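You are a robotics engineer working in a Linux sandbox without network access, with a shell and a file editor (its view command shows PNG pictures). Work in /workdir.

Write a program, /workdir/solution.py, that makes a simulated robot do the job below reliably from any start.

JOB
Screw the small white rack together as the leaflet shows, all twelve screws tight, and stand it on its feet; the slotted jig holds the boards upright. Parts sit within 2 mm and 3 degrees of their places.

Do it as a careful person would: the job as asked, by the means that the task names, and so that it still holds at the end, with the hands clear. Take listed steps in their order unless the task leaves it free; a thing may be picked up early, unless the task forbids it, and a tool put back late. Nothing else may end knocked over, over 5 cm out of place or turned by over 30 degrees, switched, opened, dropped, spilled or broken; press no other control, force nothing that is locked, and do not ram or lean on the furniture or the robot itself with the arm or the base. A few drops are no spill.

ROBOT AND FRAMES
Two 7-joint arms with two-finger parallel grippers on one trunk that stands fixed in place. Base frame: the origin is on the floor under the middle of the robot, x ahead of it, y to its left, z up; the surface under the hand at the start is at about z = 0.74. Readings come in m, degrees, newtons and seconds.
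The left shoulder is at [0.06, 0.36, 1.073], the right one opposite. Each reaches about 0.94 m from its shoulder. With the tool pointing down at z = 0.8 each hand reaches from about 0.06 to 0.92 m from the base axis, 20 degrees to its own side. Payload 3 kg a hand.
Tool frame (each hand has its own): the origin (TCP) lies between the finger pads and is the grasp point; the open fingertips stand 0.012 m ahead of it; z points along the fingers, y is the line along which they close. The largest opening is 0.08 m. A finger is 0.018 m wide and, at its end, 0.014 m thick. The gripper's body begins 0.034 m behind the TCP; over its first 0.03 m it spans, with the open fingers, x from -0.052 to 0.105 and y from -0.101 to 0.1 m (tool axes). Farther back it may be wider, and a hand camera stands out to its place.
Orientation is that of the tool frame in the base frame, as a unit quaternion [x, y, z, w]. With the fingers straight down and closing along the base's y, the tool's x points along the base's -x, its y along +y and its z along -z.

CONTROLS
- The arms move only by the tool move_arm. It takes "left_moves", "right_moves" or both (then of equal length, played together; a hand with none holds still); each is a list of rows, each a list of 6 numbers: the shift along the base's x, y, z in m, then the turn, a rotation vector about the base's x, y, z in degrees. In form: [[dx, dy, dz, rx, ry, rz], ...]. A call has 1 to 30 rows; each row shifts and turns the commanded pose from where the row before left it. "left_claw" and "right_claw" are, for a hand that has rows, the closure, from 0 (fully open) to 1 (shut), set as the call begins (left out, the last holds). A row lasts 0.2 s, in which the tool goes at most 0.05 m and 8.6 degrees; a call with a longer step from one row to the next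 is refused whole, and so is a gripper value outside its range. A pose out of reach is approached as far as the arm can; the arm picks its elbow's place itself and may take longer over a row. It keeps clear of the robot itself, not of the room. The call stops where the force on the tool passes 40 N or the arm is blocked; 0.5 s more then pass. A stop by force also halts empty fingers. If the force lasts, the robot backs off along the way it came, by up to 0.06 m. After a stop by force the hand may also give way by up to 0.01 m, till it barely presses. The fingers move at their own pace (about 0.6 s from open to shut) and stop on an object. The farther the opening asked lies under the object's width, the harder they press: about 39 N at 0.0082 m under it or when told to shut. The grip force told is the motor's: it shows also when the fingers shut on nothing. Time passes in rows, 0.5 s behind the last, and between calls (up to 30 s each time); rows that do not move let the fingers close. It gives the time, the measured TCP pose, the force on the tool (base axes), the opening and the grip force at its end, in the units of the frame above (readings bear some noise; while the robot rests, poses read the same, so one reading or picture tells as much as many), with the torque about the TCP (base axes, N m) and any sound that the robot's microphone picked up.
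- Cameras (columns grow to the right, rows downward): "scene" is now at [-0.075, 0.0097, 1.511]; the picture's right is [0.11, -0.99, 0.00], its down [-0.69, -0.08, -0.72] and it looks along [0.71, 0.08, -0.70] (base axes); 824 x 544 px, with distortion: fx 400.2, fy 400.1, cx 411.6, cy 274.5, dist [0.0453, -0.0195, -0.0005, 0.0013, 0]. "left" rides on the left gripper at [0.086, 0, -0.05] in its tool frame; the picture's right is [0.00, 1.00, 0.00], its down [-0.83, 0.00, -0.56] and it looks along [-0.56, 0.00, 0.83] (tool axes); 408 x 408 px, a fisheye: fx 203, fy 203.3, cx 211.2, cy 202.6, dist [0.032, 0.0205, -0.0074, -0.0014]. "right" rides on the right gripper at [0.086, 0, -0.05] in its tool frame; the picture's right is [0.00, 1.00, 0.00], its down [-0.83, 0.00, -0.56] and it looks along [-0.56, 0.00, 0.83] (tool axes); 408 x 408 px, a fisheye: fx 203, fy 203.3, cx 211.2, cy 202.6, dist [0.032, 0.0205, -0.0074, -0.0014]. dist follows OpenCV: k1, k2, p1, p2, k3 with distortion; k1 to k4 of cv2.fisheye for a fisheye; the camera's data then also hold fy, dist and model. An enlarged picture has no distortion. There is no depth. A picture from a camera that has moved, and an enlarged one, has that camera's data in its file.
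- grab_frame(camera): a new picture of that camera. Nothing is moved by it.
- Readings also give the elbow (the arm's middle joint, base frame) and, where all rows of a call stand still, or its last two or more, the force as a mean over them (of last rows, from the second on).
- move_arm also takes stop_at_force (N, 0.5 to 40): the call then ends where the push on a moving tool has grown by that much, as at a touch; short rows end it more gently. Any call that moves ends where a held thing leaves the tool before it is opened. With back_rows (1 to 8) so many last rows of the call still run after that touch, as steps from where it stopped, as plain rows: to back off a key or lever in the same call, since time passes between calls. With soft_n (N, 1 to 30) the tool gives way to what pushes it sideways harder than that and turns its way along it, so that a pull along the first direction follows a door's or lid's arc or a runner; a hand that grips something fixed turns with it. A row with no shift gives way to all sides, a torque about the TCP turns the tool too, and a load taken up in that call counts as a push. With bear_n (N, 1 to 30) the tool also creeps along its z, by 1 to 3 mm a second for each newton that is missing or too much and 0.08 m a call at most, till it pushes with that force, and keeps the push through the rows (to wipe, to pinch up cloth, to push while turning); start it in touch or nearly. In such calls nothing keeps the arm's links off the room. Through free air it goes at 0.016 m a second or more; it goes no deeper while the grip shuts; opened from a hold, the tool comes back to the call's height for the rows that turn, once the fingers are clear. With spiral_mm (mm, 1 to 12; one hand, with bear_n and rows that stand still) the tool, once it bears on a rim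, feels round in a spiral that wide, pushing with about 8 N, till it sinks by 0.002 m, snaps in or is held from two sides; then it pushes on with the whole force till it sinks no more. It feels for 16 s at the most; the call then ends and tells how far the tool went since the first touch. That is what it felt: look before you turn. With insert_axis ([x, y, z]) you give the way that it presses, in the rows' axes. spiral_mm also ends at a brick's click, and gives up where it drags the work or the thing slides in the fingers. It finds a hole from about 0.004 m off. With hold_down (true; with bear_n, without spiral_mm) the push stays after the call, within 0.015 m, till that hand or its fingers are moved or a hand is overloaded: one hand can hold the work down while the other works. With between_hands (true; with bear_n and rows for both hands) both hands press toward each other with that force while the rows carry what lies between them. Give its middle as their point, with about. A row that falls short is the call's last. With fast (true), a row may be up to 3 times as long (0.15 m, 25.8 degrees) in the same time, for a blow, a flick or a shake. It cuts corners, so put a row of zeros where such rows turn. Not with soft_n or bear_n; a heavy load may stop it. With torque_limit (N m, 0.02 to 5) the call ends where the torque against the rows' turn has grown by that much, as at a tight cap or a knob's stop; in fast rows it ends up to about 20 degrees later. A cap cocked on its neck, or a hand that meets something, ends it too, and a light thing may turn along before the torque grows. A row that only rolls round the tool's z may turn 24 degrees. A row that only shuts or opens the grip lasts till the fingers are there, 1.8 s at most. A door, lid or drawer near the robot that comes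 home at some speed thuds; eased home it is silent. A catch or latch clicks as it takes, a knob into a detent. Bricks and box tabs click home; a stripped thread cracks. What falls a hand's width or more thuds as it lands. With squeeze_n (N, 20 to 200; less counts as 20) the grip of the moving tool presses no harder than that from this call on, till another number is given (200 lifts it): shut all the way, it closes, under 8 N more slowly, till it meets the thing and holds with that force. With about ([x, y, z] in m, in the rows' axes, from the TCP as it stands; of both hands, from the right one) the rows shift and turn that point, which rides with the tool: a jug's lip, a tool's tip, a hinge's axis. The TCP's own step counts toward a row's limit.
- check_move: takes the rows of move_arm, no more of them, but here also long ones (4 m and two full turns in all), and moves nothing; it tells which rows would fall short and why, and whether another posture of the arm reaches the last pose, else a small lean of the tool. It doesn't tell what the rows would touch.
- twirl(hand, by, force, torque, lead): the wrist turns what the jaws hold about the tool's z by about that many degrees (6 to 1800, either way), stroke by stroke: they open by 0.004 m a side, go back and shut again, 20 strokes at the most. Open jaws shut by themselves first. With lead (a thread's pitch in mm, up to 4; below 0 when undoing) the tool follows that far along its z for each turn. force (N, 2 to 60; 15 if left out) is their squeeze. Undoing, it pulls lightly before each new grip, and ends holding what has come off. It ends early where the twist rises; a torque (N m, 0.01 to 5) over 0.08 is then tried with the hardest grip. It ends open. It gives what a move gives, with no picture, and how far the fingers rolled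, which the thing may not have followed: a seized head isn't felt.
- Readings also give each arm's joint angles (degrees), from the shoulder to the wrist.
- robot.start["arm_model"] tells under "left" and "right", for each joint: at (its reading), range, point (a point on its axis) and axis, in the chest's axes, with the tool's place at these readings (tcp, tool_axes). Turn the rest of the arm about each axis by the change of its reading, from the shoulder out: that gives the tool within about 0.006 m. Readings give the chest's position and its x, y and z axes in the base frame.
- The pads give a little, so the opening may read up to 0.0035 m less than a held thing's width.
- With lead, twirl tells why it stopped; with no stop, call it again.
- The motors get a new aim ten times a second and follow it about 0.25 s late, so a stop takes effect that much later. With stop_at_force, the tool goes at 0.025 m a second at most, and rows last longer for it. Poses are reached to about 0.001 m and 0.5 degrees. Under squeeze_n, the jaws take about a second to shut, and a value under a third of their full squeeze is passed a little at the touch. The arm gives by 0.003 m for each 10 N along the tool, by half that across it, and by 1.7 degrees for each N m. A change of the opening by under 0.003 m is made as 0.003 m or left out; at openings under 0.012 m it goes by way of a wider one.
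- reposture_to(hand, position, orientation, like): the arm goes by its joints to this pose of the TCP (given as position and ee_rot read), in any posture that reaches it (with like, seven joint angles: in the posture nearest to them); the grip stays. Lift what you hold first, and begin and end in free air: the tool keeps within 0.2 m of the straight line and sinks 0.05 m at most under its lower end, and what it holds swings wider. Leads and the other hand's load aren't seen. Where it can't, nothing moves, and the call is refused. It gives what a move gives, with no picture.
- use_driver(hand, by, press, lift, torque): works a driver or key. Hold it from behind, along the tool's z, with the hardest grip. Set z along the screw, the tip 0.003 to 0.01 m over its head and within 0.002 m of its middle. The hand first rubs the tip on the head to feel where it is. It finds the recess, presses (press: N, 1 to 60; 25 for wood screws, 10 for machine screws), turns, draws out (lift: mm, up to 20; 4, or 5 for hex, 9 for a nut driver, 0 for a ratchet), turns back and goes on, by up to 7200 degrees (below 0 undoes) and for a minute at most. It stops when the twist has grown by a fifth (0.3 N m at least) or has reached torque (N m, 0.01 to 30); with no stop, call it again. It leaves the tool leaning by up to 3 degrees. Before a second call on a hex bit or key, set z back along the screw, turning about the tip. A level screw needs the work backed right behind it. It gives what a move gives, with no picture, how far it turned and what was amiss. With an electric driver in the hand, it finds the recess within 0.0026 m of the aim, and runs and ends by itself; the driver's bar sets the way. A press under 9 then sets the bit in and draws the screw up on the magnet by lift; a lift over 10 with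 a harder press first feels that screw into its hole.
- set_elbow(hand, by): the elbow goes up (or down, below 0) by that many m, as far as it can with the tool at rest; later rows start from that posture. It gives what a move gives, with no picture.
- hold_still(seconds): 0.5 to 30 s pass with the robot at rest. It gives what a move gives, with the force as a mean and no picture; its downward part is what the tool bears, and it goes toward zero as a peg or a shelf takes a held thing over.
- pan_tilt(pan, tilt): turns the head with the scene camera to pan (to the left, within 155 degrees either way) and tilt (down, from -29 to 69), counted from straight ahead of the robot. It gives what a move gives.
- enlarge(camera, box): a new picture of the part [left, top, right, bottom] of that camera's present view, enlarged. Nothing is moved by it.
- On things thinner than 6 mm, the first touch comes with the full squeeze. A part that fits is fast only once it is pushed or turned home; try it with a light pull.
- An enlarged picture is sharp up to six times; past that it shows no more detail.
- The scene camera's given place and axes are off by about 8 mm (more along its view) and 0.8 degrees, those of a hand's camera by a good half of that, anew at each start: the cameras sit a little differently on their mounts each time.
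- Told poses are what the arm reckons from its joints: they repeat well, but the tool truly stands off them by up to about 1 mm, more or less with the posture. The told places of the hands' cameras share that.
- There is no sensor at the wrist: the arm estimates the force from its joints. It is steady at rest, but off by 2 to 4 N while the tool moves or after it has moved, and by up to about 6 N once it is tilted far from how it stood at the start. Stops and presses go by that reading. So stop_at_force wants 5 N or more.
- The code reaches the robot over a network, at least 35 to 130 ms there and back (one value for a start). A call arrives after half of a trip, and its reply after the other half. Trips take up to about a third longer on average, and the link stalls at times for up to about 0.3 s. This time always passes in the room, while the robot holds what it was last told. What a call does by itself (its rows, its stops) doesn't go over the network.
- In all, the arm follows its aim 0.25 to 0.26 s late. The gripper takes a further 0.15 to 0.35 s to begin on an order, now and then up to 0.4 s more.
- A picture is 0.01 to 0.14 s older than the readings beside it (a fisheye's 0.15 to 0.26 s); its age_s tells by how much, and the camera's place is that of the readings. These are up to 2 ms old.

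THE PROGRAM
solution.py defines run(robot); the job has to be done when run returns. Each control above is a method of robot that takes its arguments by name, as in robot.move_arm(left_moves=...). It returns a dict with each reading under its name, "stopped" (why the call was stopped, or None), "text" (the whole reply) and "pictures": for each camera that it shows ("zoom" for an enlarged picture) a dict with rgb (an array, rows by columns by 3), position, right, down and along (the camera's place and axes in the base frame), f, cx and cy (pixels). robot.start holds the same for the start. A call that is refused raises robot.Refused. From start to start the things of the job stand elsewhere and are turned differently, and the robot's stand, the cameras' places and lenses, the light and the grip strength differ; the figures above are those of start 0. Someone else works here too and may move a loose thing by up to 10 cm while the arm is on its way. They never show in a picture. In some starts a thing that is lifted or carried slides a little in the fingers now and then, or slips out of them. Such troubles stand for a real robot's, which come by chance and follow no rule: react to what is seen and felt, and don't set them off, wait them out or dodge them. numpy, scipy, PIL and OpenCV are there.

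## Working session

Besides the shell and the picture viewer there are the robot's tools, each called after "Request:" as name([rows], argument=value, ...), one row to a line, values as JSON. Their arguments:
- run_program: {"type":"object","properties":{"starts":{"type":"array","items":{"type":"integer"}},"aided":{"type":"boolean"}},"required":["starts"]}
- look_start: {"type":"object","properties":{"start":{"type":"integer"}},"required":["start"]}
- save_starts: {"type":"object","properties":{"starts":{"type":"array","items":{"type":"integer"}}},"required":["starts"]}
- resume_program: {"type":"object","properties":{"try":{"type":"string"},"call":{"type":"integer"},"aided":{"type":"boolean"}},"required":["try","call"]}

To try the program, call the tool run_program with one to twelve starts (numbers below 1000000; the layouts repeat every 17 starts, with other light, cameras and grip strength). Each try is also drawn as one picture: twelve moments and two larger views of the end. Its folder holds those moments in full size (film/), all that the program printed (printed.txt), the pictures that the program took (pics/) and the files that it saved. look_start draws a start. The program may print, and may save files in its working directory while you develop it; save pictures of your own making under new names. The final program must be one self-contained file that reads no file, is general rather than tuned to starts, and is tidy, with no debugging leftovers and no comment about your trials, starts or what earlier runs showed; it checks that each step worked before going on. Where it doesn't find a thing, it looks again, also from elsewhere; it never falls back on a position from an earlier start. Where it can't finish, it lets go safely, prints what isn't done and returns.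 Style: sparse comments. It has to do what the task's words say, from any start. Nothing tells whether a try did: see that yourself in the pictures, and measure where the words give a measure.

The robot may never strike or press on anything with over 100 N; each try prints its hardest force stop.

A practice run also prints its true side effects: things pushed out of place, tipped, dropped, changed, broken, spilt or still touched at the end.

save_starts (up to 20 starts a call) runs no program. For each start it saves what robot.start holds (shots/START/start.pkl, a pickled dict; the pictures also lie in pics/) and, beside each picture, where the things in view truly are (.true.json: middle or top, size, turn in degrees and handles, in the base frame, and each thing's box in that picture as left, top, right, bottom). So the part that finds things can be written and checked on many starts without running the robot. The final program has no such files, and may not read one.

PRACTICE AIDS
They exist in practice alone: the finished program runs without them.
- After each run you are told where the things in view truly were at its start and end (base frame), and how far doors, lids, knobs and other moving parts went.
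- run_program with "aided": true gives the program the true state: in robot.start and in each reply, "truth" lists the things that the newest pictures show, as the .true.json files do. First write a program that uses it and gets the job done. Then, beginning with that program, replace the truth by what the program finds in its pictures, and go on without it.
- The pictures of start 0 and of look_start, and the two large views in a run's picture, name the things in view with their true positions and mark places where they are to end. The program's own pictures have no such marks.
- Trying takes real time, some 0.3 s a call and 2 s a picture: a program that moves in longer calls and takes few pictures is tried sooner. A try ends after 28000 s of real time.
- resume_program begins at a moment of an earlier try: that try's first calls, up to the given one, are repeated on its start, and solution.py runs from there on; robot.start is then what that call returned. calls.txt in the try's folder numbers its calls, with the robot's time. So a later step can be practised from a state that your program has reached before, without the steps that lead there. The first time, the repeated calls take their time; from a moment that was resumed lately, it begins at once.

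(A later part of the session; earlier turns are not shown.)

```bash
cd /workdir; cat src/e_find.py src/e_screws.py
```

```text
# ---------------------------------------------------------------- finding and measuring

def cue_map(kind, views, points):
    """How clearly each point of a plane shows an edge (as a doubled angle), a stripe, a spot or orange."""
    pitch = np.linalg.norm(points[0, 1] - points[0, 0])
    total, count = np.zeros(points.shape[:2] + (2,), np.float32), np.zeros(points.shape[:2], np.float32)
    for view in views:
        plan, seen = view.plan(points), view.sees(points, 6)
        if kind == 'edge':
            plan = cv2.GaussianBlur(plan, (0, 0), 0.7)
            gx, gy = (cv2.Sobel(plan, cv2.CV_32F, *order, scale=1 / 8) for order in ((1, 0), (0, 1)))
            xx, yy, xy = (gx * gx).sum(2), (gy * gy).sum(2), (gx * gy).sum(2)
            total += np.dstack([xx - yy, 2 * xy]) * (seen / (xx + yy + 0.07 ** 2))[..., None]
        elif kind == 'orange':
            total[..., 0] += np.clip((plan[..., 0] - plan[..., 1] - 0.45) / 0.15, 0, 1) * seen
        else:
            window = np.ones((2 * int((0.007 if kind == 'spot' else 0.017) / pitch) + 1,) * 2, np.uint8)
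            if kind == 'light':
                relief = cv2.morphologyEx(plan[..., 2], cv2.MORPH_TOPHAT, window)
            else:
                relief = cv2.morphologyEx(plan.mean(2), cv2.MORPH_BLACKHAT, window)
            total[..., 0] += np.minimum(relief / 0.4, 1) * seen
        count += seen
    return total / np.maximum(count, 1)[..., None]


def stencil(kind, lines, side):
    """The pattern that lines (in pixels from the middle) leave on a cue map, less its surroundings."""
    image = np.zeros((2 * side + 1, 2 * side + 1, 2), np.float32)
    for a, b in lines:
        length = np.linalg.norm(b - a)
        x, y = np.round(np.linspace(a, b, 1 + int(2 * length))[:, :2] + side).astype(int).T
        value = -level(2 * heading(b - a)) if kind == 'edge' else X
        np.add.at(image, (y, x), value[:2] * length / len(x))
    blur = {'edge': 3.5, 'spot': 3.5, 'orange': 30}.get(kind, 7)
    return cv2.GaussianBlur(image, (0, 0), 0.8) - 0.8 * cv2.GaussianBlur(image, (0, 0), blur)


def search(shape, views, centre, half, yaws, pitch=0.002, count=1):
    """The best flat poses, with their scores, of a shape whose origin is near `centre`, at that height."""
    side = int(np.linalg.norm(shape.outline[:, :2, :2], axis=2).max() / pitch) + 12
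    layers = []
    for kind, lines in shape.cues:
        weight = pitch / np.linalg.norm(lines[:, 1] - lines[:, 0], axis=1).sum() / len(shape.cues)
        for z in np.unique(lines[:, 0, 2]):
            points = grid(Pose(centre + Z * z), np.add(half, side * pitch), pitch)
            layers.append((kind, lines[lines[:, 0, 2] == z] / pitch, cue_map(kind, views, points) * weight))
    best = turns = None
    for yaw in yaws:
        score = sum(cv2.matchTemplate(np.float32(cues), stencil(kind, lines @ spin(Z * yaw).T, side), cv2.TM_CCORR)
                    for kind, lines, cues in layers)
        if best is None:
            best, turns = score, np.full(score.shape, float(yaw))
        turns[score > best] = yaw
        best = np.maximum(best, score)
    found = []
    for _ in range(count):
        row, column = np.unravel_index(best.argmax(), best.shape)
        x, y = centre[:2] + (np.array([column, row]) - (np.array(best.shape[::-1]) - 1) / 2) * pitch
        found.append((Pose.flat(x, y, centre[2], turns[row, column]), float(best[row, column])))
        cv2.circle(best, (int(column), int(row)), int(0.06 / pitch), -1, -1)
    return found


def locate(shape, views, centre, half, yaw=0, turn=90, count=3):
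    """A coarse search, then a fine one at the likeliest places; gives poses and scores, the best first."""
    rough = search(shape, views, centre, half, yaw + np.arange(-turn, turn + 1, 4.0), 0.004, count)
    fine = [search(shape, views, pose.p, (0.01, 0.01), pose.yaw + np.array([-3, -1, 1, 3]))[0] for pose, _ in rough]
    return sorted(fine, key=lambda found: -found[1])


def identify_frame(views, pose):
    """Which frame has its holes at the pose, and its pose the right way round."""
    def likeness(choice):
        rail = choice[0].cues[1][1]
        points = np.linspace(rail[:, 0], rail[:, 1], 200).reshape(-1, 3)
        points = choice[1](points[points[:, 0] > 0.14])
        tones = [view.sample(view.project(points[view.sees(points)])[None])[0, :, 2]
                 for view in views if view.sees(points).any()]
        return np.mean(np.concatenate(tones)) if tones else 0.0

    return max(itertools.product(FRAMES, (pose, pose.turned(spin(Z * 180)))), key=likeness)


def edge_marks(view, shape, pose, reach, cover=Boxes(), spacing=0.004):
    """Points of the shape's visible edges, with the edge found beside each in the picture."""
    eye = pose.local(view.pose.p)
    points, ways = [], []
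    for a, b, *normals in shape.edges:
        if max(unit(eye - (a + b) / 2) @ normal for normal in normals) > 0.03:
            count = max(1, int(np.linalg.norm(b - a) / spacing))
            points.append(a + (b - a) * (np.arange(count)[:, None] + 0.5) / count)
            ways.append(np.tile(unit(b - a), (count, 1)))
    return trace(view, pose, np.vstack(points), np.vstack(ways), reach, shape.solid.at(pose) + cover)


def trace(view, pose, points, ways, reach, cover, dark=False):
    """Find the edges that run along `ways` beside the points; with `dark`, those that are dark on one given side."""
    keep = view.sees(pose(points), 5) & ~cover.hide(view.pose.p, pose(points))
    if not keep.any():
        return None
    points, ways = points[keep], ways[keep]
    pixels, scale = view.project(pose(points)), view.scale(pose(points))
    along = unit(view.project(pose(points + ways * 1e-3)) - pixels)
    across = along[:, ::-1] * [-1, 1]
    span = np.maximum(reach * scale, 2.5)
    offsets = np.linspace(-1.25, 1.25, 41) * span[:, None]
    line = pixels[:, None] + offsets[..., None] * across[:, None]
    half = np.maximum(span / 16, 0.8)[:, None, None] * across[:, None]
    slope = sum(view.sample(line + side + half) - view.sample(line + side - half)
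                for side in (along[:, None] * k for k in (-2, -1, 0, 1, 2))) / 5
    slope = np.maximum(slope.mean(2), 0) if dark else np.linalg.norm(slope, axis=2)
    peak = 1 + (slope * np.exp(-0.7 * (offsets / span[:, None]) ** 2))[:, 1:-1].argmax(1)
    rows = np.arange(len(peak))
    left, top, right = (slope[rows, peak + k] for k in (-1, 0, 1))
    shift = offsets[rows, peak] + span / 16 * np.clip((right - left) / (4 * top - 2 * left - 2 * right + 1e-9), -1, 1)
    weight = np.clip(top / 0.2, 0, 1) * (top > 0.05)
    return points, pixels + shift[:, None] * across, across / scale[:, None], weight


def find_hole(view, pose, radius, reach):
    """The pixel of the middle of a dark disc near the origin of a pose, on its xy plane, or None."""
    pitch = radius / 8
    points = grid(pose, reach + 2 * radius, pitch)
    if not view.sees(pose(np.array([[1, 0, 0], [-1, 0, 0], [0, 1, 0], [0, -1, 0]]) * radius * 1.3)).all():
        return None
    plan = view.plan(points).mean(2)
    y, x = np.mgrid[-14:15, -14:15]
    distance = np.hypot(x, y)
    inner, outer = distance < 7.5, (distance > 9) & (distance < 13)
    match = cv2.matchTemplate(plan, np.float32(outer / outer.sum() - inner / inner.sum()), cv2.TM_CCORR)
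    _, contrast, _, place = cv2.minMaxLoc(match)
    if contrast < 0.3:
        return None
    middle = np.array(place) + 14.0
    light = np.exp(plan)
    angles = np.linspace(0, 2 * np.pi, 40, endpoint=False)
    spokes, radii = np.c_[np.cos(angles), np.sin(angles)], np.linspace(4, 12, 33)
    for _ in range(2):
        profile = view.sample(middle + spokes[:, None] * radii[:, None], light)
        slope = np.maximum(np.diff(profile, axis=1), 0) ** 2 + 1e-9
        rim = slope @ (radii[1:] + radii[:-1]) / 2 / slope.sum(1)
        circle = least_squares(lambda v: spokes @ v[:2] + v[2] - rim, [0, 0, 8], loss='cauchy', f_scale=0.3)
        middle = middle + circle.x[:2]
    if abs(circle.x[2] - 8) > 2 or np.median(abs(circle.fun)) > 0.6:
        return None
    return view.project(pose([*((middle - (np.array(plan.shape) - 1) / 2) * pitch), 0]))


def hole_marks(view, shape, pose, reach, cover=Boxes()):
    """Like edge_marks, two marks for each hole that shows."""
    marks = []
    for hole in shape.holes[~cover.hide(view.pose.p, pose(shape.holes))]:
        pixel = find_hole(view, pose @ Pose(hole), shape.radius, reach)
        if pixel is not None:
            marks += [(hole, pixel, axis / view.scale(pose(hole)), 1.0) for axis in np.eye(2)]
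    return tuple(map(np.array, zip(*marks))) if marks else None


def misfit(view, marks, pose):
    points, pixels, across, _ = marks
    return ((view.project(pose(points)) - pixels) * across).sum(1)


def freedom(pose, shifts=(), turns=()):
    """Unit steps of a pose along and about directions of the base frame."""
    return np.array([np.r_[way @ pose.R * 1e-3, 0, 0, 0] for way in shifts]
                    + [np.r_[0, 0, 0, way @ pose.R * 0.5] for way in turns])


FREE = np.diag([1e-3] * 3 + [0.5] * 3)
FLAT, LEVEL = FREE[[0, 1, 5]], FREE[[0, 1, 2, 5]]


def refine(shape, views, pose, free=FLAT, reaches=(0.006, 0.003, 0.0015, 0.001), marker=edge_marks, cover=Boxes()):
    """Fit the pose to the pictures; gives it with the share of marks that agree, and their number."""
    share, agreed = 0.0, 0
    for reach in reaches:
        seen = [(view, marks) for view in views if (marks := marker(view, shape, pose, reach, cover))]
        if not seen:
            return pose, 0.0, 0
        weight = np.concatenate([marks[3] for _, marks in seen])

        def errors(change):
            moved = pose.nudged(change @ free)
            return np.r_[np.concatenate([misfit(view, marks, moved) for view, marks in seen]) * weight / reach,
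                         change * 2e-5 / reach]

        fit = least_squares(errors, np.zeros(len(free)), loss='cauchy', f_scale=0.25, max_nfev=12)
        pose = pose.nudged(fit.x @ free)
        good = (weight > 0) & (abs(fit.fun[:len(weight)]) < 0.5 * weight)
        share, agreed = good.mean(), int(good.sum())
    return pose, share, agreed


# ---------------------------------------------------------------- seeing screws

TIP = np.array([0, 0, -SCREW_LENGTH])


def screw_at(head, tip):
    return Pose(head, spin_between(Z, np.subtract(head, tip) + 1e-9))


def screw_marks(view, shape, pose, reach, cover=Boxes()):
    """Marks on a screw's silhouette: the rim of the head, both sides of the shank and the tip."""
    eye = unit(pose.local(view.pose.p))
    side = unit(np.cross(Z, eye) + 1e-9)
    far = np.cross(Z, side) * np.sign(eye[2])
    points, outward = [], []
    for angle in np.radians(np.arange(-75, 76, 15)):
        spoke = far * np.cos(angle) + side * np.sin(angle)
        normal = np.cross(eye, np.cross(Z, spoke))
        points.append(spoke * HEAD_RADIUS - Z * 0.0005 * (eye[2] < 0))
        outward.append(normal * np.sign(normal @ (spoke + Z * 0.3)))
    slant = np.sqrt(1 - eye[2] ** 2)
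    for depth, sign in itertools.product(np.arange(0.005, 0.026, 0.002), (-1, 1)):
        if depth * slant > HEAD_RADIUS * abs(eye[2]) + 0.001:
            points.append(side * sign * SHANK_RADIUS - Z * depth)
            outward.append(side * sign)
    if slant > 0.4:
        points += [TIP + Z * 0.0005] * 2
        outward += [eye * eye[2] - Z] * 2
    return trace(view, pose, np.array(points), unit(np.cross(outward, -eye)), reach, cover, dark=True)


def darkness(view, points, pitch):
    plan = view.plan(points).mean(2)
    window = cv2.getStructuringElement(cv2.MORPH_ELLIPSE, (int(0.011 / pitch) | 1,) * 2)
    return np.clip((cv2.morphologyEx(plan, cv2.MORPH_BLACKHAT, window) - 0.15) / 0.5, 0, 1)


def screw_stencil(yaw, pitch):
    """A lying screw from above with its head in the middle, less its surroundings."""
    side = int(0.036 / pitch)
    y, x = np.mgrid[-side:side + 1, -side:side + 1] * pitch
    along, across = np.moveaxis(np.dstack([x, y]) @ spin(Z * yaw)[:2, :2], 2, 0)
    radius = np.interp(along, [-0.0008, 0, 0.001, 0.004, 0.025, SCREW_LENGTH],
                       [-1e-3, HEAD_RADIUS, HEAD_RADIUS, SHANK_RADIUS, SHANK_RADIUS, 0], right=-1e-3)
    body = np.float32(np.clip((radius - abs(across)) / pitch + 0.5, 0, 1) * (1 + (along < 0.004)))
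    return (body - 0.7 * cv2.GaussianBlur(body, (0, 0), 0.002 / pitch)) / body.sum()


def lying_screws(views, centre, half, cover, pitch=0.0008):
    """Likely poses of screws that lie on the level of `centre`, with their scores."""
    points = grid(Pose(centre + Z * 0.0027), np.add(half, 0.036), pitch)
    total, count = np.zeros((2,) + points.shape[:2], np.float32)
    for view in views:
        hidden = cover.hide(view.pose.p, points[::3, ::3].reshape(-1, 3)).reshape(points[::3, ::3].shape[:2])
        seen = view.sees(points, 4) & ~np.kron(hidden, np.ones((3, 3), bool))[:len(points), :points.shape[1]]
        total += darkness(view, points, pitch) * seen
        count += seen
    yaws = np.arange(0, 360, 7.5)
    scores = np.array([cv2.matchTemplate(total / np.maximum(count, 1), screw_stencil(yaw, pitch), cv2.TM_CCORR)
                       for yaw in yaws])
    best = scores.max(0)
    side = (len(points) - len(best)) // 2
    found = []
    for row, column in zip(*np.nonzero((best > 0.25) & (best >= cv2.dilate(best, np.ones((7, 7)))))):
        head, way = points[row + side, column + side], level(yaws[scores[:, row, column].argmax()])
        found.append((screw_at(head + Z * 0.001, head + way * SCREW_LENGTH - Z * 0.002), best[row, column]))
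    return found


def likeness(views, pose, cover=Boxes(), unseen=0.0):
    """How much darker than their surroundings the parts of a screw at this pose are, from 0 to 1."""
    total, count = np.zeros((2, 10))
    for view in views:
        eye = unit(pose.local(view.pose.p))
        side, slant = unit(np.cross(Z, eye) + 1e-9), max(np.sqrt(1 - eye[2] ** 2), 0.3)
        pairs = [(sign * side * inner - Z * depth, sign * side * outer - Z * depth) for sign in (-1, 1)
                 for depth, inner, outer in ((0.0007, 0.0027, 0.0055), (0.009, 0, 0.0034), (0.016, 0, 0.0034), (0.024, 0, 0.003))]
        pairs += [(-Z * 0.001, Z * (HEAD_RADIUS * abs(eye[2]) + 0.002) / slant), (TIP + Z * 0.004, TIP - Z * 0.003 / slant)]
        points = pose(np.array(pairs))
        seen = (view.sees(points) & ~cover.hide(view.pose.p, points[:, 0])[:, None]).all(1)
        tones = view.sample(view.project(points)).mean(2)
        total += np.clip((tones[:, 1] - tones[:, 0]) / 0.45, 0, 1) * seen
        count += seen
    weight = np.array([2, 1, 1, 1, 2, 1, 1, 1, 2, 2])
    return np.where(count > 0, total / np.maximum(count, 1), unseen) @ weight / weight.sum()


def fit_screw(views, pose, cover=Boxes(), free=FREE[:5], reaches=(0.003, 0.0015, 0.0008), unseen=0.0):
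    """The pose that fits the views best, with its likeness."""
    near = [view for view in views if view.sees(pose(TIP / 2))]
    fitted = refine(SCREW, near, pose, free, reaches, screw_marks, cover)[0]
    return fitted, likeness(near, fitted, cover, unseen) * (fitted.apart(pose)[0] < 0.012)


def overlap(screw, other):
    """The share of a screw's length that runs inside another."""
    distances = np.linalg.norm(screw(np.linspace(0, TIP, 11))[:, None] - other(np.linspace(0, TIP, 31)), axis=2)
    return (distances.min(1) < 0.003).mean()


def head_shows(views, head, cover=Boxes()):
    """How clearly the dark head of an upright screw shows at a place, from 0 to 1."""
    spokes = np.array([level(yaw) for yaw in range(0, 360, 20)])
    shares = []
    for view in views:
        if view.sees(head + spokes * 0.007).all() and not cover.hide(view.pose.p, head[None])[0]:
            inner, outer = view.sample(view.project(head + spokes * np.array([0.0022, 0.0065])[:, None, None])).mean(2)
            shares.append((np.median(outer) - inner > 0.35).mean())
    return np.mean(shares) if shares else 0.0
```

```bash
cd /workdir; cat src/f_bench.py src/g_stock.py
```

```text
# ---------------------------------------------------------------- the bench

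def viewpoint(target, yaw, tilt, ahead, distance):
    """The tool pose whose camera has the target `ahead` degrees before the tool's axis."""
    return Pose.holding(CAMERA.p + spin(-Y * ahead) @ Z * distance, target, attitude(yaw, tilt))


class Bench:
    """The robot, what is known of the things, and moves that keep clear of them."""

    def __init__(self, robot):
        self.robot, self.state = robot, robot.start
        self.lens = dict(robot.start['pictures'])
        self.left, self.right = Arm(self, 'left'), Arm(self, 'right')
        self.scene_fix = Pose()
        self.table, self.table_front = 0.74, 0.4
        self.things = []

    def call(self, name, **arguments):
        try:
            reply = getattr(self.robot, name)(**arguments)
        except self.robot.Refused as refusal:
            raise Trouble(f'{name} was refused: {refusal}') from None
        if 'left_position' in reply:
            self.state = reply
        return reply

    def enlarge(self, camera, pixels, pad):
        size = np.array(self.lens[camera]['rgb'].shape[1::-1], float)
        low, high = np.clip(pixels.min(0) - pad, 0, size), np.clip(pixels.max(0) + pad, 0, size)
        half = size / 2 * np.clip(((high - low) / size).max(), 1 / 6, 1)
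        middle = np.clip((low + high) / 2, half, size - half)
        box = [int(round(v)) for v in (*(middle - half), *(middle + half))]
        return self.call('enlarge', camera=camera, box=box)['pictures']['zoom']

    def scene(self, points):
        lens = self.lens['scene']
        local = (np.reshape(points, (-1, 3)) - lens['position']) @ np.c_[lens['right'], lens['down'], lens['along']]
        view = View(self.enlarge('scene', np.array([lens['cx'], lens['cy']]) + lens['f'] * local[:, :2] / local[:, 2:], 8))
        view.pose = view.pose @ self.scene_fix
        return view

    def overview(self):
        return [self.scene([(x, y, self.table + 0.04) for x in (0.5, 1.0) for y in span])
                for span in ((-0.1, 0.68), (-0.6, 0.18))]

    def obstacles(self, without=()):
        boxes = Boxes([(self.table_front - 0.01, 1.5), (-0.9, 0.9), (self.table - 0.04, self.table)])
        for thing in self.things:
            if thing not in (*without, self.left.held, self.right.held):
                boxes += thing.solid
        return boxes

    def other(self, arm):
        return self.left if arm is self.right else self.right

    def room(self, arm, poses, boxes, width=None, start=None):
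        """The least gap along the poses, from the joints `start` or in easy postures; -1 where the arm can't follow."""
        least, last = 1.0, start
        for pose in poses:
            joints = arm.links.easy(pose) if start is None else arm.links.nearest(pose, last)
            if joints is None or last is not None and abs(joints - last).max() > 45:
                return -1.0
            last = joints
            least = min(least, (arm.hand(pose, width) + arm.links.boxes(joints)).gap(boxes))
            if least < -0.005:
                break
        return least

    def route(self, arm, start, goal, width=None, margin=0.01, without=()):
        """Poses that lead up, across and down to the goal, as low as is clear; or None."""
        boxes = self.obstacles(without) + self.other(arm).body()
        ends = [arm.links.easy(pose, 0) for pose in (start, goal)]
        if ends[1] is None:
            return None
        halfway = arm.links.frames((ends[0] + ends[1]) / 2)[-1] if ends[0] is not None else None
        for back, z in itertools.product((0, 0.08, 0.16), [0, *np.arange(self.table + 0.04, 1.25, 0.025)]):
            up, down = (pose.at_height(max(z, pose.p[2])) for pose in (start, goal))
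            if z and z < min(start.p[2], goal.p[2]):
                continue
            way = [up, down]
            if back or halfway is not None and abs(ends[0] - ends[1])[6] > 100:
                R = halfway.R if halfway is not None else goal.R
                way.insert(1, Pose((up.p + down.p) / 2 - X * back, R))
            across = [pose for a, b in zip(way, way[1:]) for pose in a.toward(b, 0.025, 10)]
            if self.room(arm, [up] + across, boxes, width) >= margin:
                return [pose for pose, before in zip(way + [goal], [start] + way) if max(pose.apart(before)) > 1e-4]
        return None

    def swing(self, arm, goal, margin=0.02):
        """Go by the joints, from and to as low above the ends as is clear, for a change of posture."""
        boxes = self.obstacles() + self.other(arm).body()
        for rise, drop in sorted(itertools.product(np.arange(0, 0.25, 0.04), repeat=2), key=sum):
            up, down = arm.aim + Z * rise, goal + Z * drop
            first, last = arm.links.nearest(up, arm.joints), arm.links.easy(down)
            if last is None:
                last = next(iter(arm.links.roomy(down)), None)
            if first is None or last is None:
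                continue
            if all((arm.hand(arm.links.frames(joints)[-1]) + arm.links.boxes(joints)).gap(boxes) > margin
                   for joints in np.linspace(first, last, 25)):
                if rise:
                    arm.move(up)
                arm.reposture(down, last)
                return
        raise Trouble(f'no clear way for the {arm.side} hand')

    def travel(self, arm, goal, width=None, margin=0.01, without=(), **options):
        way = None if arm.flipped else self.route(arm, arm.aim, goal, max(arm.width, width or 0), margin, without)
        if way is None:
            self.swing(arm, goal)
        arm.move(*way or [goal], width=width, **options)
        if arm.told.apart(goal)[0] > 0.002:
            arm.aim = arm.told
            arm.move(goal, **options)

    def park(self, arm):
        place = Pose((0.42, 0.52 if arm is self.left else -0.44, 1.06), attitude())
        if arm.aim.apart(place)[0] > 0.01:
            self.travel(arm, place)

    def take_stance(self, arm, target, stance, width=None):
        """Bring the camera to a stance (yaw, tilt, ahead, distance, sideways) toward the target, if it can get there."""
        yaw, tilt, ahead, distance, sideways = stance
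        bearing = heading(target - arm.links.shoulder) / 2
        for more in (0, 8, 16):
            pose = viewpoint(target, bearing + yaw, tilt + more, ahead, distance) + level(bearing + 90) * sideways
            if self.room(arm, [pose], self.obstacles() + self.other(arm).body(), OPEN) > 0.02:
                self.travel(arm, pose, width, 0.02, rest=2)
                return True
        return False

    def survey(self, arm, target, points, stances, width=None):
        views = [arm.look(points) for stance in stances if self.take_stance(arm, target, stance, width)]
        if not views:
            raise Trouble(f'the {arm.side} camera cannot get a view')
        return views

    def touch(self, arm, place, yaw):
        """The height at which the shut fingers meet a firm surface near the place."""
        for tilt in (0, 10, 20):
            R = attitude(yaw, tilt)
            above = Pose(place + Z * (0.012 + reach_down(R)), R)
            if arm.links.easy(above - Z * 0.02) is not None:
                break
        self.travel(arm, above + Z * 0.015, width=0)
        arm.move(above, step=0.008, rest=1)
        if not arm.move(above - Z * 0.024, step=0.003, feel=True, stop_at_force=6):
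            raise Trouble('nothing was felt where the frame was seen')
        height = arm.exact().p[2] - reach_down(R)
        arm.move(above + Z * 0.03)
        return height

    def calibrate(self, arm, frame):
        """Find the hand camera's true mount from the holes of a frame and a touch on it; gives the frame's pose."""
        shape = FRAMES[0]
        first = self.survey(arm, frame.p, frame.p + [(x, y, 0) for x in (-0.15, 0.15) for y in (-0.22, 0.22)],
                            [(0, 10, 15, 0.28, 0)])
        frame = locate(LADDER, first, frame.p, (0.11, 0.11), frame.yaw, 32)[0][0]
        views = self.survey(arm, frame.p, frame(HOLES * [1.15, 1.5, 1]), [
            (0, 10, 20, 0.22, 0), (50, 10, 28, 0.26, 0), (0, 15, 20, 0.24, -0.07), (-50, 10, 28, 0.26, 0),
            (0, 15, 20, 0.24, 0.07), (0, -5, 45, 0.32, 0), (0, 25, -5, 0.32, 0), (0, 38, 5, 0.22, 0)])
        seen = [(view, marks) for view in views if (marks := hole_marks(view, shape, frame, 0.018))]
        if len(seen) < 5:
            raise Trouble('too few views of the frame to calibrate on')
        units = np.array([1e-3] * 3 + [0.1] * 3)

        def errors(change, height):
            for view, _ in seen:
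                view.pose = view.tool @ CAMERA.nudged(change[:6] * units)
            moved = frame.nudged(change[6:] * units)
            return np.r_[np.concatenate([misfit(view, marks, moved) for view, marks in seen]) * 1e3,
                         change[:6] * 0.01, change[9:11] * 0.05, [(moved.p[2] - height) * 1e3] * 8 if height else []]

        fit = least_squares(errors, np.zeros(12), loss='soft_l1', f_scale=0.2, args=(None,))
        if np.percentile(abs(fit.fun), 85) > 0.4:
            raise Trouble('the views of the frame disagree')
        middle = frame.nudged(fit.x[6:] * units).p
        height = self.touch(arm, middle, 0)
        self.note('touch', (height - middle[2]) * 1e3)
        if abs(height - middle[2]) > 0.007:
            raise Trouble('the frame is not where it was')
        fit = least_squares(errors, fit.x, loss='soft_l1', f_scale=0.2, args=(height,))
        arm.mount = CAMERA.nudged(fit.x[:6] * units)
        return frame.nudged(fit.x[6:] * units)

    def calibrate_scene(self, frame):
        """Correct the scene camera's pose by a frame whose true pose is known."""
        view = self.scene(frame(HOLES * 1.6))
        marks = hole_marks(view, FRAMES[0], locate(LADDER, [view], frame.p, (0.04, 0.04), frame.yaw, 8, 1)[0][0], 0.01)
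        if marks is None or len(marks[0]) < 8:
            return
        told, units = view.pose, np.array([0.008] * 3 + [0.8] * 3)

        def errors(change):
            view.pose = told.nudged(change * units)
            return np.r_[misfit(view, marks, frame) / 3e-4, change]

        self.scene_fix = self.scene_fix.nudged(least_squares(errors, np.zeros(6), loss='soft_l1', f_scale=3).x * units)

    def persist(self, step, *arguments, tries=4):
        """Do a step, and after a trouble do it again from where things are."""
        for attempt in range(1, tries + 1):
            try:
                return step(*arguments)
            except Trouble as trouble:
                if attempt == tries:
                    raise
                self.note(f'{trouble}; trying again')

    def note(self, *words):
        print(f'{self.state["t"]:6.1f}', *words, flush=True)


# ---------------------------------------------------------------- taking stock

def block(name, *spans, pose=Pose()):
    return Thing(Shape(name, Boxes(*spans)), pose)


def facing(pose, yaw):
    """Of a symmetric thing's two poses, the one that heads nearer to the yaw."""
    return pose if abs(wrap(pose.yaw - yaw)) <= 90 else pose.turned(spin(Z * 180))


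class Workshop(Bench):
    """Finds the things and keeps track of them."""

    def __init__(self, robot):
        super().__init__(robot)
        self.loose, self.tight, self.jig_home, self.jig_free = [], [], None, False

    def clear_view(self):
        for arm in sorted((self.left, self.right), key=lambda arm: abs(arm.told.p[1])):
            self.park(arm)
        return self.overview()

    def find(self, shape, views, height, turn=90, count=3):
        found = locate(shape, views, np.array([0.75, 0.05, self.table + height]), (0.25, 0.6), turn=turn, count=count)
        if found[0][1] < 0.25:
            raise Trouble(f'cannot find the {shape.name}')
        return [pose for pose, _ in found]

    def find_frames(self, views):
        first, *others = self.find(LADDER, views, 0.02, count=5)
        second = next((pose for pose in others if pose.apart(first)[0] > 0.13), None)
        if second is None:
            raise Trouble('cannot find both frames')
        return sorted((first, second), key=lambda pose: abs(pose.p[1]))

    def find_table_front(self, views, limit):
        """The first long edge of the table top that lies nearer than the limit."""
        points = grid(Pose((limit - 0.1, 0, self.table)), (0.1, 0.35), 0.002)
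        strength = cue_map('edge', views, points)[..., 0].mean(0)
        columns = np.nonzero(strength > 0.6 * strength.max())[0]
        return points[0, columns[-1], 0]

    def calibrate_arm(self, arm):
        top = self.table
        self.things = [block('unknown', [(0.55, 1.1), (-0.5, 0.65), (top, top + 0.11)],
                             [(0.78, 1.1), (-0.45, 0.3), (top, top + 0.23)])]
        views = self.clear_view()
        near, far = self.find_frames(views)
        holder = self.find(HOLDER, views, 0, turn=30)[0]
        self.things = [block('unknown', [(0.5, 1.1), (-0.6, 0.65), (top, top + 0.015)],
                             [(near.p[0] + 0.05, 1.1), (-0.6, 0.65), (top, top + 0.045)],
                             [(0.55, 1.1), (far.p[1] + 0.05, 0.7), (top, top + 0.11)],
                             [(holder.p[0] + 0.04, 1.1), (-0.7, holder.p[1] + 0.1), (top, top + 0.23)])]
        frame = self.calibrate(arm, near)
        self.park(arm)
        return frame

    def calibrate_cameras(self):
        self.call('pan_tilt', pan=0, tilt=45)
        self.lens['scene'] = self.call('grab_frame', camera='scene')['pictures']['scene']
        poses = [self.persist(self.calibrate_arm, arm) for arm in (self.left, self.right)]
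        self.table = np.mean([pose.p[2] for pose in poses]) - THICK
        self.calibrate_scene(poses[1])

    def take_stock(self):
        views, top = self.clear_view(), self.table
        self.frames = [Thing(shape, pose.at_height(top + height))
                       for shape, pose, height in zip(FRAMES, self.find_frames(views), (THICK, CLEATS + THICK))]
        self.jig = Thing(JIG, self.find(JIG, views, JIG_HEIGHT)[0])
        self.holder = Thing(HOLDER, self.find(HOLDER, views, 0, turn=30)[0])
        self.driver = Thing(DRIVER, self.holder.pose @ Pose(DRIVER_HOLE))
        self.hand_driver = Thing(Shape('hand driver', HAND_DRIVER), self.holder.pose)
        boards = self.find(BOARDS, views, 0.008 + BOARD_WIDTH / 2)[0]
        self.boards = [Thing(BOARD, boards @ Pose(Y * y)) for y in (-0.05, 0, 0.05)]
        self.table_front = self.find_table_front(views, min(thing.corners(0)[:, 0].min()
                                                            for thing in (self.holder, self.jig)) - 0.02)
        insert = block('insert', [(-0.15, 0.15), (-0.24, 0.1), (-0.056, -0.047)], pose=boards)
        self.things = [*self.frames, self.jig, self.holder, self.driver, self.hand_driver, *self.boards, insert,
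                       self.backdrop(self.jig, 0.5, 0), self.backdrop(self.frames[1], 0.1, 0.3)]
        middle = (self.holder.corners(0)[:, 1].max() + insert.corners(0)[:, 1].min()) / 2
        self.work_place = Pose((self.table_front + 0.085, middle + 0.02, top + JIG_HEIGHT))

    def backdrop(self, thing, right, left):
        """The space behind a thing, where the leaflet leans."""
        x = max(thing.corners(0)[:, 0].max(), self.holder.corners(0)[:, 0].max()) + 0.035
        y = thing.corners(0)[:, 1]
        return block('backdrop', [(0, 0.3), (y.min() - right, y.max() + left), (0, 0.32)],
                     pose=Pose((x, 0, self.table), spin(Y * 20)))

    def others(self, *things):
        return self.obstacles(things)

    def fit(self, thing, views, free=LEVEL, reach=0.006):
        """Update a thing's pose from the views, if they bear it out. Holes count before edges."""
        shape, pose, cover = thing.shape, thing.pose, self.others(thing)
        for arm in (self.left, self.right):
            cover += arm.hand(arm.told, load=arm.held is not thing)
        good, by_edges = False, shape not in FRAMES or self.loose
        if by_edges:
            pose, share, count = refine(shape, views, pose, free, (reach, 0.003, 0.0015, 0.001), cover=cover)
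            good = count >= 40 and share > 0.4
            self.note('edges', shape.name, good, count, round(share, 2), pose.p.round(4), spin_of(pose.R).round(2))
        if len(shape.holes) and not (shape in FRAMES and by_edges):
            rough = pose if good else refine(shape, views, thing.pose, FLAT, (reach,), hole_marks)[0]
            fine, share, count = refine(shape, views, rough, free, (0.003, 0.002), hole_marks)
            self.note('holes', shape.name, count, round(share, 2), fine.p.round(4), spin_of(fine.R).round(2))
            if count >= 8 and share > 0.7:
                good, pose = True, fine
        if good:
            thing.pose = pose
        return good

    def glance(self, arm, thing):
        """Close pictures of a thing from where the hand is."""
        if thing.shape in (*FRAMES, SHELVES):
            return [arm.look(thing.pose(rectangle((u - 0.014, u + 0.014), (-0.055, 0.055))[:, 0])) for u in (-PITCH, 0, PITCH)]
        if thing is arm.held and thing.shape is BOARD:
            return [arm.look(thing.pose(Boxes([span, (-0.012, 0.012), (0.04, 0.055)]).corners()))
                    for span in ((-0.09, -0.03), (0.03, 0.09))]
        return [arm.look(thing.corners())]

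    def check_grip(self, arm, free):
        """Measure how the held thing sits in the fingers."""
        thing = arm.held
        views = self.glance(arm, thing)
        thing.pose = views[0].tool @ arm.grip
        if not self.fit(thing, views, free):
            return False
        arm.grip = views[0].tool.inverse() @ thing.pose
        return True

    def sight(self, arm, thing, stances, free=LEVEL, width=None):
        """Measure a thing with the hand's camera, searching around if it has moved."""
        for attempt in range(3):
            views = self.survey(arm, thing.pose.p, thing.corners(0.02 + 0.05 * attempt), stances, width)
            if self.fit(thing, views, free):
                return views
            searched = LADDER if thing.shape in FRAMES else thing.shape
            for views in (views, self.clear_view() if attempt else []):
                if not views:
                    continue
                last = thing.pose
                thing.pose = facing(locate(searched, views, last.p, (0.13, 0.13), last.yaw, 40)[0][0], last.yaw)
                if self.fit(thing, views, FLAT, 0.01):
                    break
                thing.pose = last
        raise Trouble(f'cannot find the {thing.shape.name} again')
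```

```bash
cd /workdir; cat src/h_parts.py src/k_rack.py
```

```text
# ---------------------------------------------------------------- frames, jig and boards

def frame_grips():
    """Tool poses on a lying frame with the width they meet, the best first."""
    places = [(0, 0, 90, 0.016), (0.04, 0.0555, 0, THICK), (0.04, -0.0555, 0, THICK)]
    for (u, v, yaw, width), tilt, side, roll in itertools.product(places, (10, 25, 35), (0, 180), (0, 180)):
        R = attitude(yaw + side, tilt, roll)
        yield Pose((u, v, reach_down(R) - 0.012), R), width


BOARD_GRIP = Pose((-0.01, 0, BOARD_WIDTH / 2 - 0.013), attitude(0, 10))
UPRIGHT = spin(Y * 90) @ spin(X * 180)
FROM_ABOVE = [(0, 15, 10, 0.26, 0)]


class Joiner(Workshop):
    """Handles the frames, the jig and the boards."""

    def choose(self, arm, thing, grips, goals):
        """A grip that serves both where the thing is and at one of the goals."""
        boxes = self.others(thing)
        for (grip, width), goal in itertools.product(grips, goals):
            if all(self.room(arm, [pose @ grip + Z * 0.04, pose @ grip], boxes, width + 0.014) > 0.001
                   for pose in (thing.pose, goal)):
                return grip, width, goal
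        raise Trouble(f'no grip on the {thing.shape.name} is within reach')

    def grasp(self, arm, thing, grip, width, hover=0.04, free=LEVEL):
        """Hover over the grip, look once more, go down and shut the fingers."""
        self.travel(arm, thing.pose @ grip + Z * hover, width=width + 0.014, rest=2)
        before = thing.pose
        if not self.fit(thing, self.glance(arm, thing), free) or before.apart(thing.pose)[0] > 0.01:
            raise Trouble(f'the {thing.shape.name} is not where it was')
        goal = thing.pose @ grip
        arm.move(goal + Z * 0.014, step=0.02)
        arm.move(goal, step=0.005, stop_at_force=12)
        arm.take(thing, width)

    def set_down(self, arm, goal, width, hover=0.03):
        tool = arm.carrying(goal)
        self.travel(arm, tool + Z * hover)
        arm.move(tool + Z * 0.008, step=0.015)
        arm.move(tool - Z * 0.002, step=0.003, feel=True, stop_at_force=8)
        arm.release(width)
        arm.back_off(Z * 0.04)

    def inspect_frame(self, frame):
        """Measure a frame and see which way its round corner lies."""
        self.sight(self.left, frame, FROM_ABOVE, FREE)
        self.take_stance(self.left, frame.pose.p - X * 0.12 * abs(frame.pose.R[0, 0]), FROM_ABOVE[0])
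        ends = [self.left.look(frame.pose(rectangle((u - 0.05, u + 0.05), (-0.08, 0.08))[:, 0])) for u in (-0.145, 0.145)]
        frame.shape, frame.pose = identify_frame(ends, frame.pose)

    def clear_work_place(self):
        """Lay the first frame on the second."""
        arm, (first, second) = self.left, self.frames
        if not arm.held:
            for frame in (second, first):
                self.inspect_frame(frame)
            if first.shape is second.shape:
                raise Trouble('the frames do not look like a pair')
            goals = [second.pose @ Pose((0.02, 0, THICK), spin(Z * turn)) @ Pose(-X * 0.02) for turn in (0, 180)]
            grip, width, self.pile = self.choose(arm, first, frame_grips(), goals)
            self.grasp(arm, first, grip, width)
        arm.move(arm.aim + Z * 0.03, step=0.015)
        self.set_down(arm, self.pile, arm.width + 0.014)
        self.park(arm)

    def fetch_jig(self):
        """Drag the jig to the work place with the open fingertips on its top."""
        arm, jig, goal = self.left, self.jig, self.work_place
        for attempt in range(4):
            self.sight(arm, jig, [(0, 25, 5, 0.26, 0)], FLAT, OPEN)
            self.jig_home = self.jig_home or jig.pose
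            distance, angle = jig.pose.apart(goal)
            if distance < 0.012 and angle < 5:
                return self.park(arm)
            R = attitude(0, 30)
            grip = Pose((-0.01, 0, reach_down(R)), R)
            self.travel(arm, jig.pose @ grip + Z * 0.025)
            arm.move(jig.pose @ grip, step=0.008)
            press = dict(bear_n=26, insert_axis=[0, 0, -1], feel=True)
            arm.move(rest=4, **press)
            arm.move(goal @ grip + unit(goal.p - jig.pose.p) * 0.005, step=0.008, turn=1.5, **press)
            arm.back_off(Z * 0.04)
            jig.pose = goal
        raise Trouble('the jig does not slide')

    def in_slot(self, slot):
        return self.jig.pose @ Pose((0, slot * PITCH, BOARD_LENGTH / 2 - SLOT_DEPTH), UPRIGHT)

    def insert_board(self, board, slot):
        arm, foot = self.left, X * BOARD_LENGTH / 2
        if arm.held:
            self.park(arm)
            self.sight(self.right, self.jig, FROM_ABOVE, FLAT)
            self.park(self.right)
        else:
            self.sight(arm, board, FROM_ABOVE, FLAT)
            self.grasp(arm, board, BOARD_GRIP, THICK, free=FLAT)
            arm.move(arm.aim + Z * 0.045, step=0.015)
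        self.travel(arm, arm.carrying(self.in_slot(slot)) + Z * (SLOT_DEPTH + 0.008), rest=2)
        for _ in range(4):
            if not self.fit(self.jig, self.glance(arm, self.jig), FLAT):
                raise Trouble('the jig is not where it was')
            self.check_grip(arm, FREE[[0, 2, 4]])
            seat = arm.carrying(self.in_slot(slot))
            arm.settle(seat + Z * (SLOT_DEPTH + 0.004), arm.grip(foot))
            arm.move(arm.aim - Z * (SLOT_DEPTH + 0.007), step=0.005, feel=True, stop_at_force=8)
            self.note('left', arm.told.p - seat.p)
            if arm.told.p[2] > seat.p[2] + 0.003:
                arm.move(rest=3, feel=True, bear_n=10, spiral_mm=3, insert_axis=[0, 0, -1])
                self.note('spiral', arm.told.p - seat.p)
            if arm.told.p[2] < seat.p[2] + 0.003:
                break
            arm.back_off(Z * (seat.p[2] + SLOT_DEPTH + 0.008 - arm.told.p[2]), step=0.008, rest=2)
        else:
            raise Trouble('the board does not go into its slot')
        arm.release(0.034)
        arm.back_off(self.jig.pose.R @ [-0.05, 0, 0.01], step=0.02)
        board.pose = self.in_slot(slot)

    def stand_boards(self):
        for board, slot in zip(self.boards, (-1, 0, 1)):
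            self.persist(self.insert_board, board, slot)
        self.shelves = Thing(SHELVES, self.jig.pose @ Pose.flat(0, 0, BOARD_LENGTH - SLOT_DEPTH, 90))
        self.things = [thing for thing in self.things if thing not in self.boards] + [self.shelves]

    def find_holes(self, thing):
        """Where the six holes of the standing boards or of a frame on them are, seen from close above."""
        arm = self.left
        self.sight(arm, thing, [(0, 15, -3, 0.17, 0)], FLAT, OPEN)
        views = self.glance(arm, thing)
        if not self.fit(thing, views, FLAT):
            raise Trouble(f'cannot measure the {thing.shape.name}')
        places = thing.pose(HOLES)
        for k, place in enumerate(places):
            pixel = find_hole(views[k // 2], Pose(place), thing.shape.radius, 0.002)
            if pixel is not None:
                places[k] = views[k // 2].hit(pixel, place)
        self.note('holes at', (thing.pose.local(places) - HOLES)[:, :2].ravel() * 1e3)
        return places

    def lay_frame(self, frame):
        """Lay the frame on the boards with its holes over their pilot holes."""
        arm, shelves = self.left, self.shelves
        if arm.held:
            self.set_down(arm, self.pile, arm.width + 0.014)
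        pilots = self.find_holes(shelves)
        goal = shelves.pose + Z * THICK
        grip, width, _ = self.choose(arm, frame, frame_grips(), [goal])
        # The arm's small errors depend on its posture, so the boards are sighted from where the frame will be held.
        self.travel(arm, goal @ grip + Z * 0.01, rest=2)
        aim = refine(SHELVES, self.glance(arm, shelves), shelves.pose, FLAT, (0.004, 0.002), hole_marks)
        self.note('aim', aim[1:], (aim[0].p - shelves.pose.p) * 1e3, aim[0].yaw - shelves.pose.yaw)
        aim = aim[0] + Z * THICK
        self.sight(arm, frame, FROM_ABOVE, FREE)
        self.pile = frame.pose
        for attempt in range(3):
            self.grasp(arm, frame, grip, width, free=FREE)
            if attempt:
                arm.move(arm.aim + Z * 0.004, step=0.004, rest=2)
            else:
                arm.move(arm.aim + Z * 0.03, step=0.015)
                self.travel(arm, arm.carrying(aim) + Z * 0.02, rest=2)
            self.check_grip(arm, FREE)
            arm.move(arm.carrying(aim) + Z * 0.003, step=0.008, rest=2)
            arm.settle(arm.carrying(aim) + Z * 0.003, arm.grip.p, 3)
            arm.move(arm.aim - Z * 0.003, step=0.002, rest=1)
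            arm.release(width + 0.012)
            arm.back_off(Z * 0.03, step=0.01)
            frame.pose = goal
            self.misses = (pilots - self.find_holes(frame)) * [1, 1, 0]
            self.note('misses', self.misses[:, :2].ravel() * 1e3)
            if np.linalg.norm((goal(HOLES) - frame.pose(HOLES))[:, :2], axis=1).max() < 0.0011:
                break
        self.frame, self.loose, self.tight = frame, [], []


# ---------------------------------------------------------------- turning the rack

RACK_GRIP = Pose((0.026 - BOARD_WIDTH / 2, 0, -0.124), attitude(0, 90, 180))
UNDERSIDE = Pose((0, 0, -THICK - BOARD_LENGTH), spin(X * 180))
FOOT = 0.135


class Builder(Driller):
    """Turns the rack over and stands it up."""

    def take_rack(self, frames):
        """Grip the middle board by its near edge. The rack has the axes of its upper frame."""
        arm, top = self.left, self.frame
        self.park(self.right)
        self.sight(arm, top, FROM_ABOVE, FLAT, OPEN)
        self.shelves.pose = top.pose - Z * THICK
        boards = SHELVES.solid.at(Pose(-Z * THICK))
        solid = boards + top.shape.solid
        if len(frames) > 1:
            solid += frames[0].shape.solid.at(UNDERSIDE @ Pose(Z * THICK))
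        rack = Thing(Shape('rack', solid, edges=boards.edges()), top.pose)

        def grip():
            return facing(rack.pose @ Pose(R=spin(Z * 90)), 0) @ RACK_GRIP

        self.travel(arm, grip() - X * 0.1, rest=2)
        view = arm.look(rack.pose(boards.corners()))
        cover = self.others(self.shelves, *frames) + arm.hand(view.tool)
        seen, share, count = refine(rack.shape, [view], rack.pose, cover=cover)
        self.note('rack', share, count, (seen.p - rack.pose.p) * 1e3, seen.yaw - rack.pose.yaw)
        if share < 0.4 or seen.apart(rack.pose)[0] > 0.006:
            raise Trouble('the rack is not where it was')
        arm.move(grip() - X * 0.045, width=0.05)
        arm.move(grip(), step=0.005, stop_at_force=12)
        arm.take(rack, THICK, squeeze_n=200)
        self.things = [thing for thing in self.things if thing not in (self.shelves, *frames)] + [rack]

    def return_jig(self):
        """Push the jig home by the rack that stands in it, and lift the rack out."""
        arm, jig, home = self.left, self.jig, self.jig_home
        if not self.jig_free:
            in_hand = jig.pose.inverse() @ arm.aim
            for short in (0.005, 0.015, 0.025, 0.035):
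                goal = Pose(home.p - X * short, jig.pose.R)
                way = arm.aim.toward(goal @ in_hand, 0.02, 8)
                if self.room(arm, way + [way[-1] + Z * 0.05], Boxes(), start=arm.joints) > 0:
                    break
            try:
                arm.move(way[-1], step=0.008)
            finally:
                jig.pose = arm.told @ in_hand.inverse()
            self.note('pushed', jig.pose.p - home.p, arm.force)
            arm.move(arm.aim - X * 0.001, arm.aim + Z * (SLOT_DEPTH + 0.02), step=0.005)
            self.note('lifted', arm.force, arm.reading('wrist_torque'))
            self.jig_free = True

    def turn_rack(self, goal, way):
        """Roll the held rack about the fingers, the given way round, set it down at the goal and let go."""
        arm, rack = self.left, self.left.held
        tool = arm.carrying(goal)
        above = tool.at_height(self.table + 0.205)
        left = wrap(spin_of(tool.R @ arm.aim.R.T)[0] - 100 * way) + 100 * way
        arm.move(arm.aim + Z * 0.02, step=0.008)
        arm.move(above.turned(spin(-X * left)), step=0.015)
        self.note('above', arm.force, arm.reading('wrist_torque'))
        arm.move(above.turned(spin(-X * left / 2)), above, turn=5)
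        self.note('turned', arm.force, arm.reading('wrist_torque'), arm.joints)
        arm.move(tool + Z * 0.012, step=0.012)
        self.note('down', arm.move(tool - Z * 0.002, step=0.002, feel=True, stop_at_force=16), (arm.told.p - tool.p) * 1e3, arm.force)
        if arm.told.p[2] > tool.p[2] + 0.008:
            arm.back_off(Z * 0.02, step=0.008)
            raise Trouble('the rack does not come down on the table')
        arm.release(0.04)
        arm.back_off(-X * 0.1, step=0.015)
        rack.pose = goal

    def flip_rack(self):
        """Lay the rack on its first frame, with the boards' free ends up."""
        first, arm = self.frames[0], self.left
        if not arm.held:
            self.take_rack([first])
        rack = arm.held
        self.return_jig()
        x, y, _ = self.work_place.p
        self.turn_rack(Pose((x - 0.005, y + 0.02, self.table), spin(X * 180) @ spin(Z * 90)), 1)
        first.pose, self.shelves.pose = rack.pose, rack.pose @ UNDERSIDE
        self.things = [thing for thing in self.things if thing is not rack] + [first, self.shelves]

    def stand_rack(self):
        if not self.left.held:
            self.take_rack(self.frames)
        x, y, _ = self.work_place.p
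        self.turn_rack(Pose((x + 0.005, y + 0.1, self.table + FOOT), spin(-X * 90) @ spin(-Z * 90)), -1)

    def check_rack(self):
        rack = self.things[-1]
        self.clear_view()
        shape = Shape('rack', rack.shape.solid, edges=rack.shape.solid.edges())
        pose, share, count = refine(shape, [self.scene(rack.corners())], rack.pose, reaches=(0.01, 0.005, 0.003))
        self.note('standing', share, count, (pose.p - rack.pose.p) * 1e3)
        if share < 0.4:
            raise Trouble('the rack is not seen on its feet')

    def let_go(self, arm):
        """Put down what the hand holds and take it away."""
        if arm.held is self.driver:
            with contextlib.suppress(Trouble):
                self.return_driver()
        if arm.held:
            arm.move(arm.aim - Z * (arm.held.corners(0.005)[:, 2].max() - self.table), step=0.005, feel=True, stop_at_force=12)
            arm.release(min(arm.width + 0.02, OPEN))
            arm.back_off(-arm.aim.R[:, 2] * 0.06, step=0.015)
        self.park(arm)

    def steps(self):
        return [('find the parts', self.calibrate_cameras),
                ('find the parts', self.take_stock),
                ('clear the work place', self.clear_work_place),
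                ('clear the work place', self.gather_screws),
                ('fetch the jig', self.fetch_jig),
                ('lay out the screws', self.gather_screws),
                ('stand the boards in the jig', self.stand_boards),
                ('lay the first frame on them', lambda: self.lay_frame(self.frames[0])),
                ('screw it down', self.screw_frame),
                ('turn the rack over and put the jig back', self.flip_rack),
                ('lay the second frame on the boards', lambda: self.lay_frame(self.frames[1])),
                ('screw that down', self.screw_frame),
                ('stand the rack on its feet', self.stand_rack),
                ('see that it stands', self.check_rack)]
```

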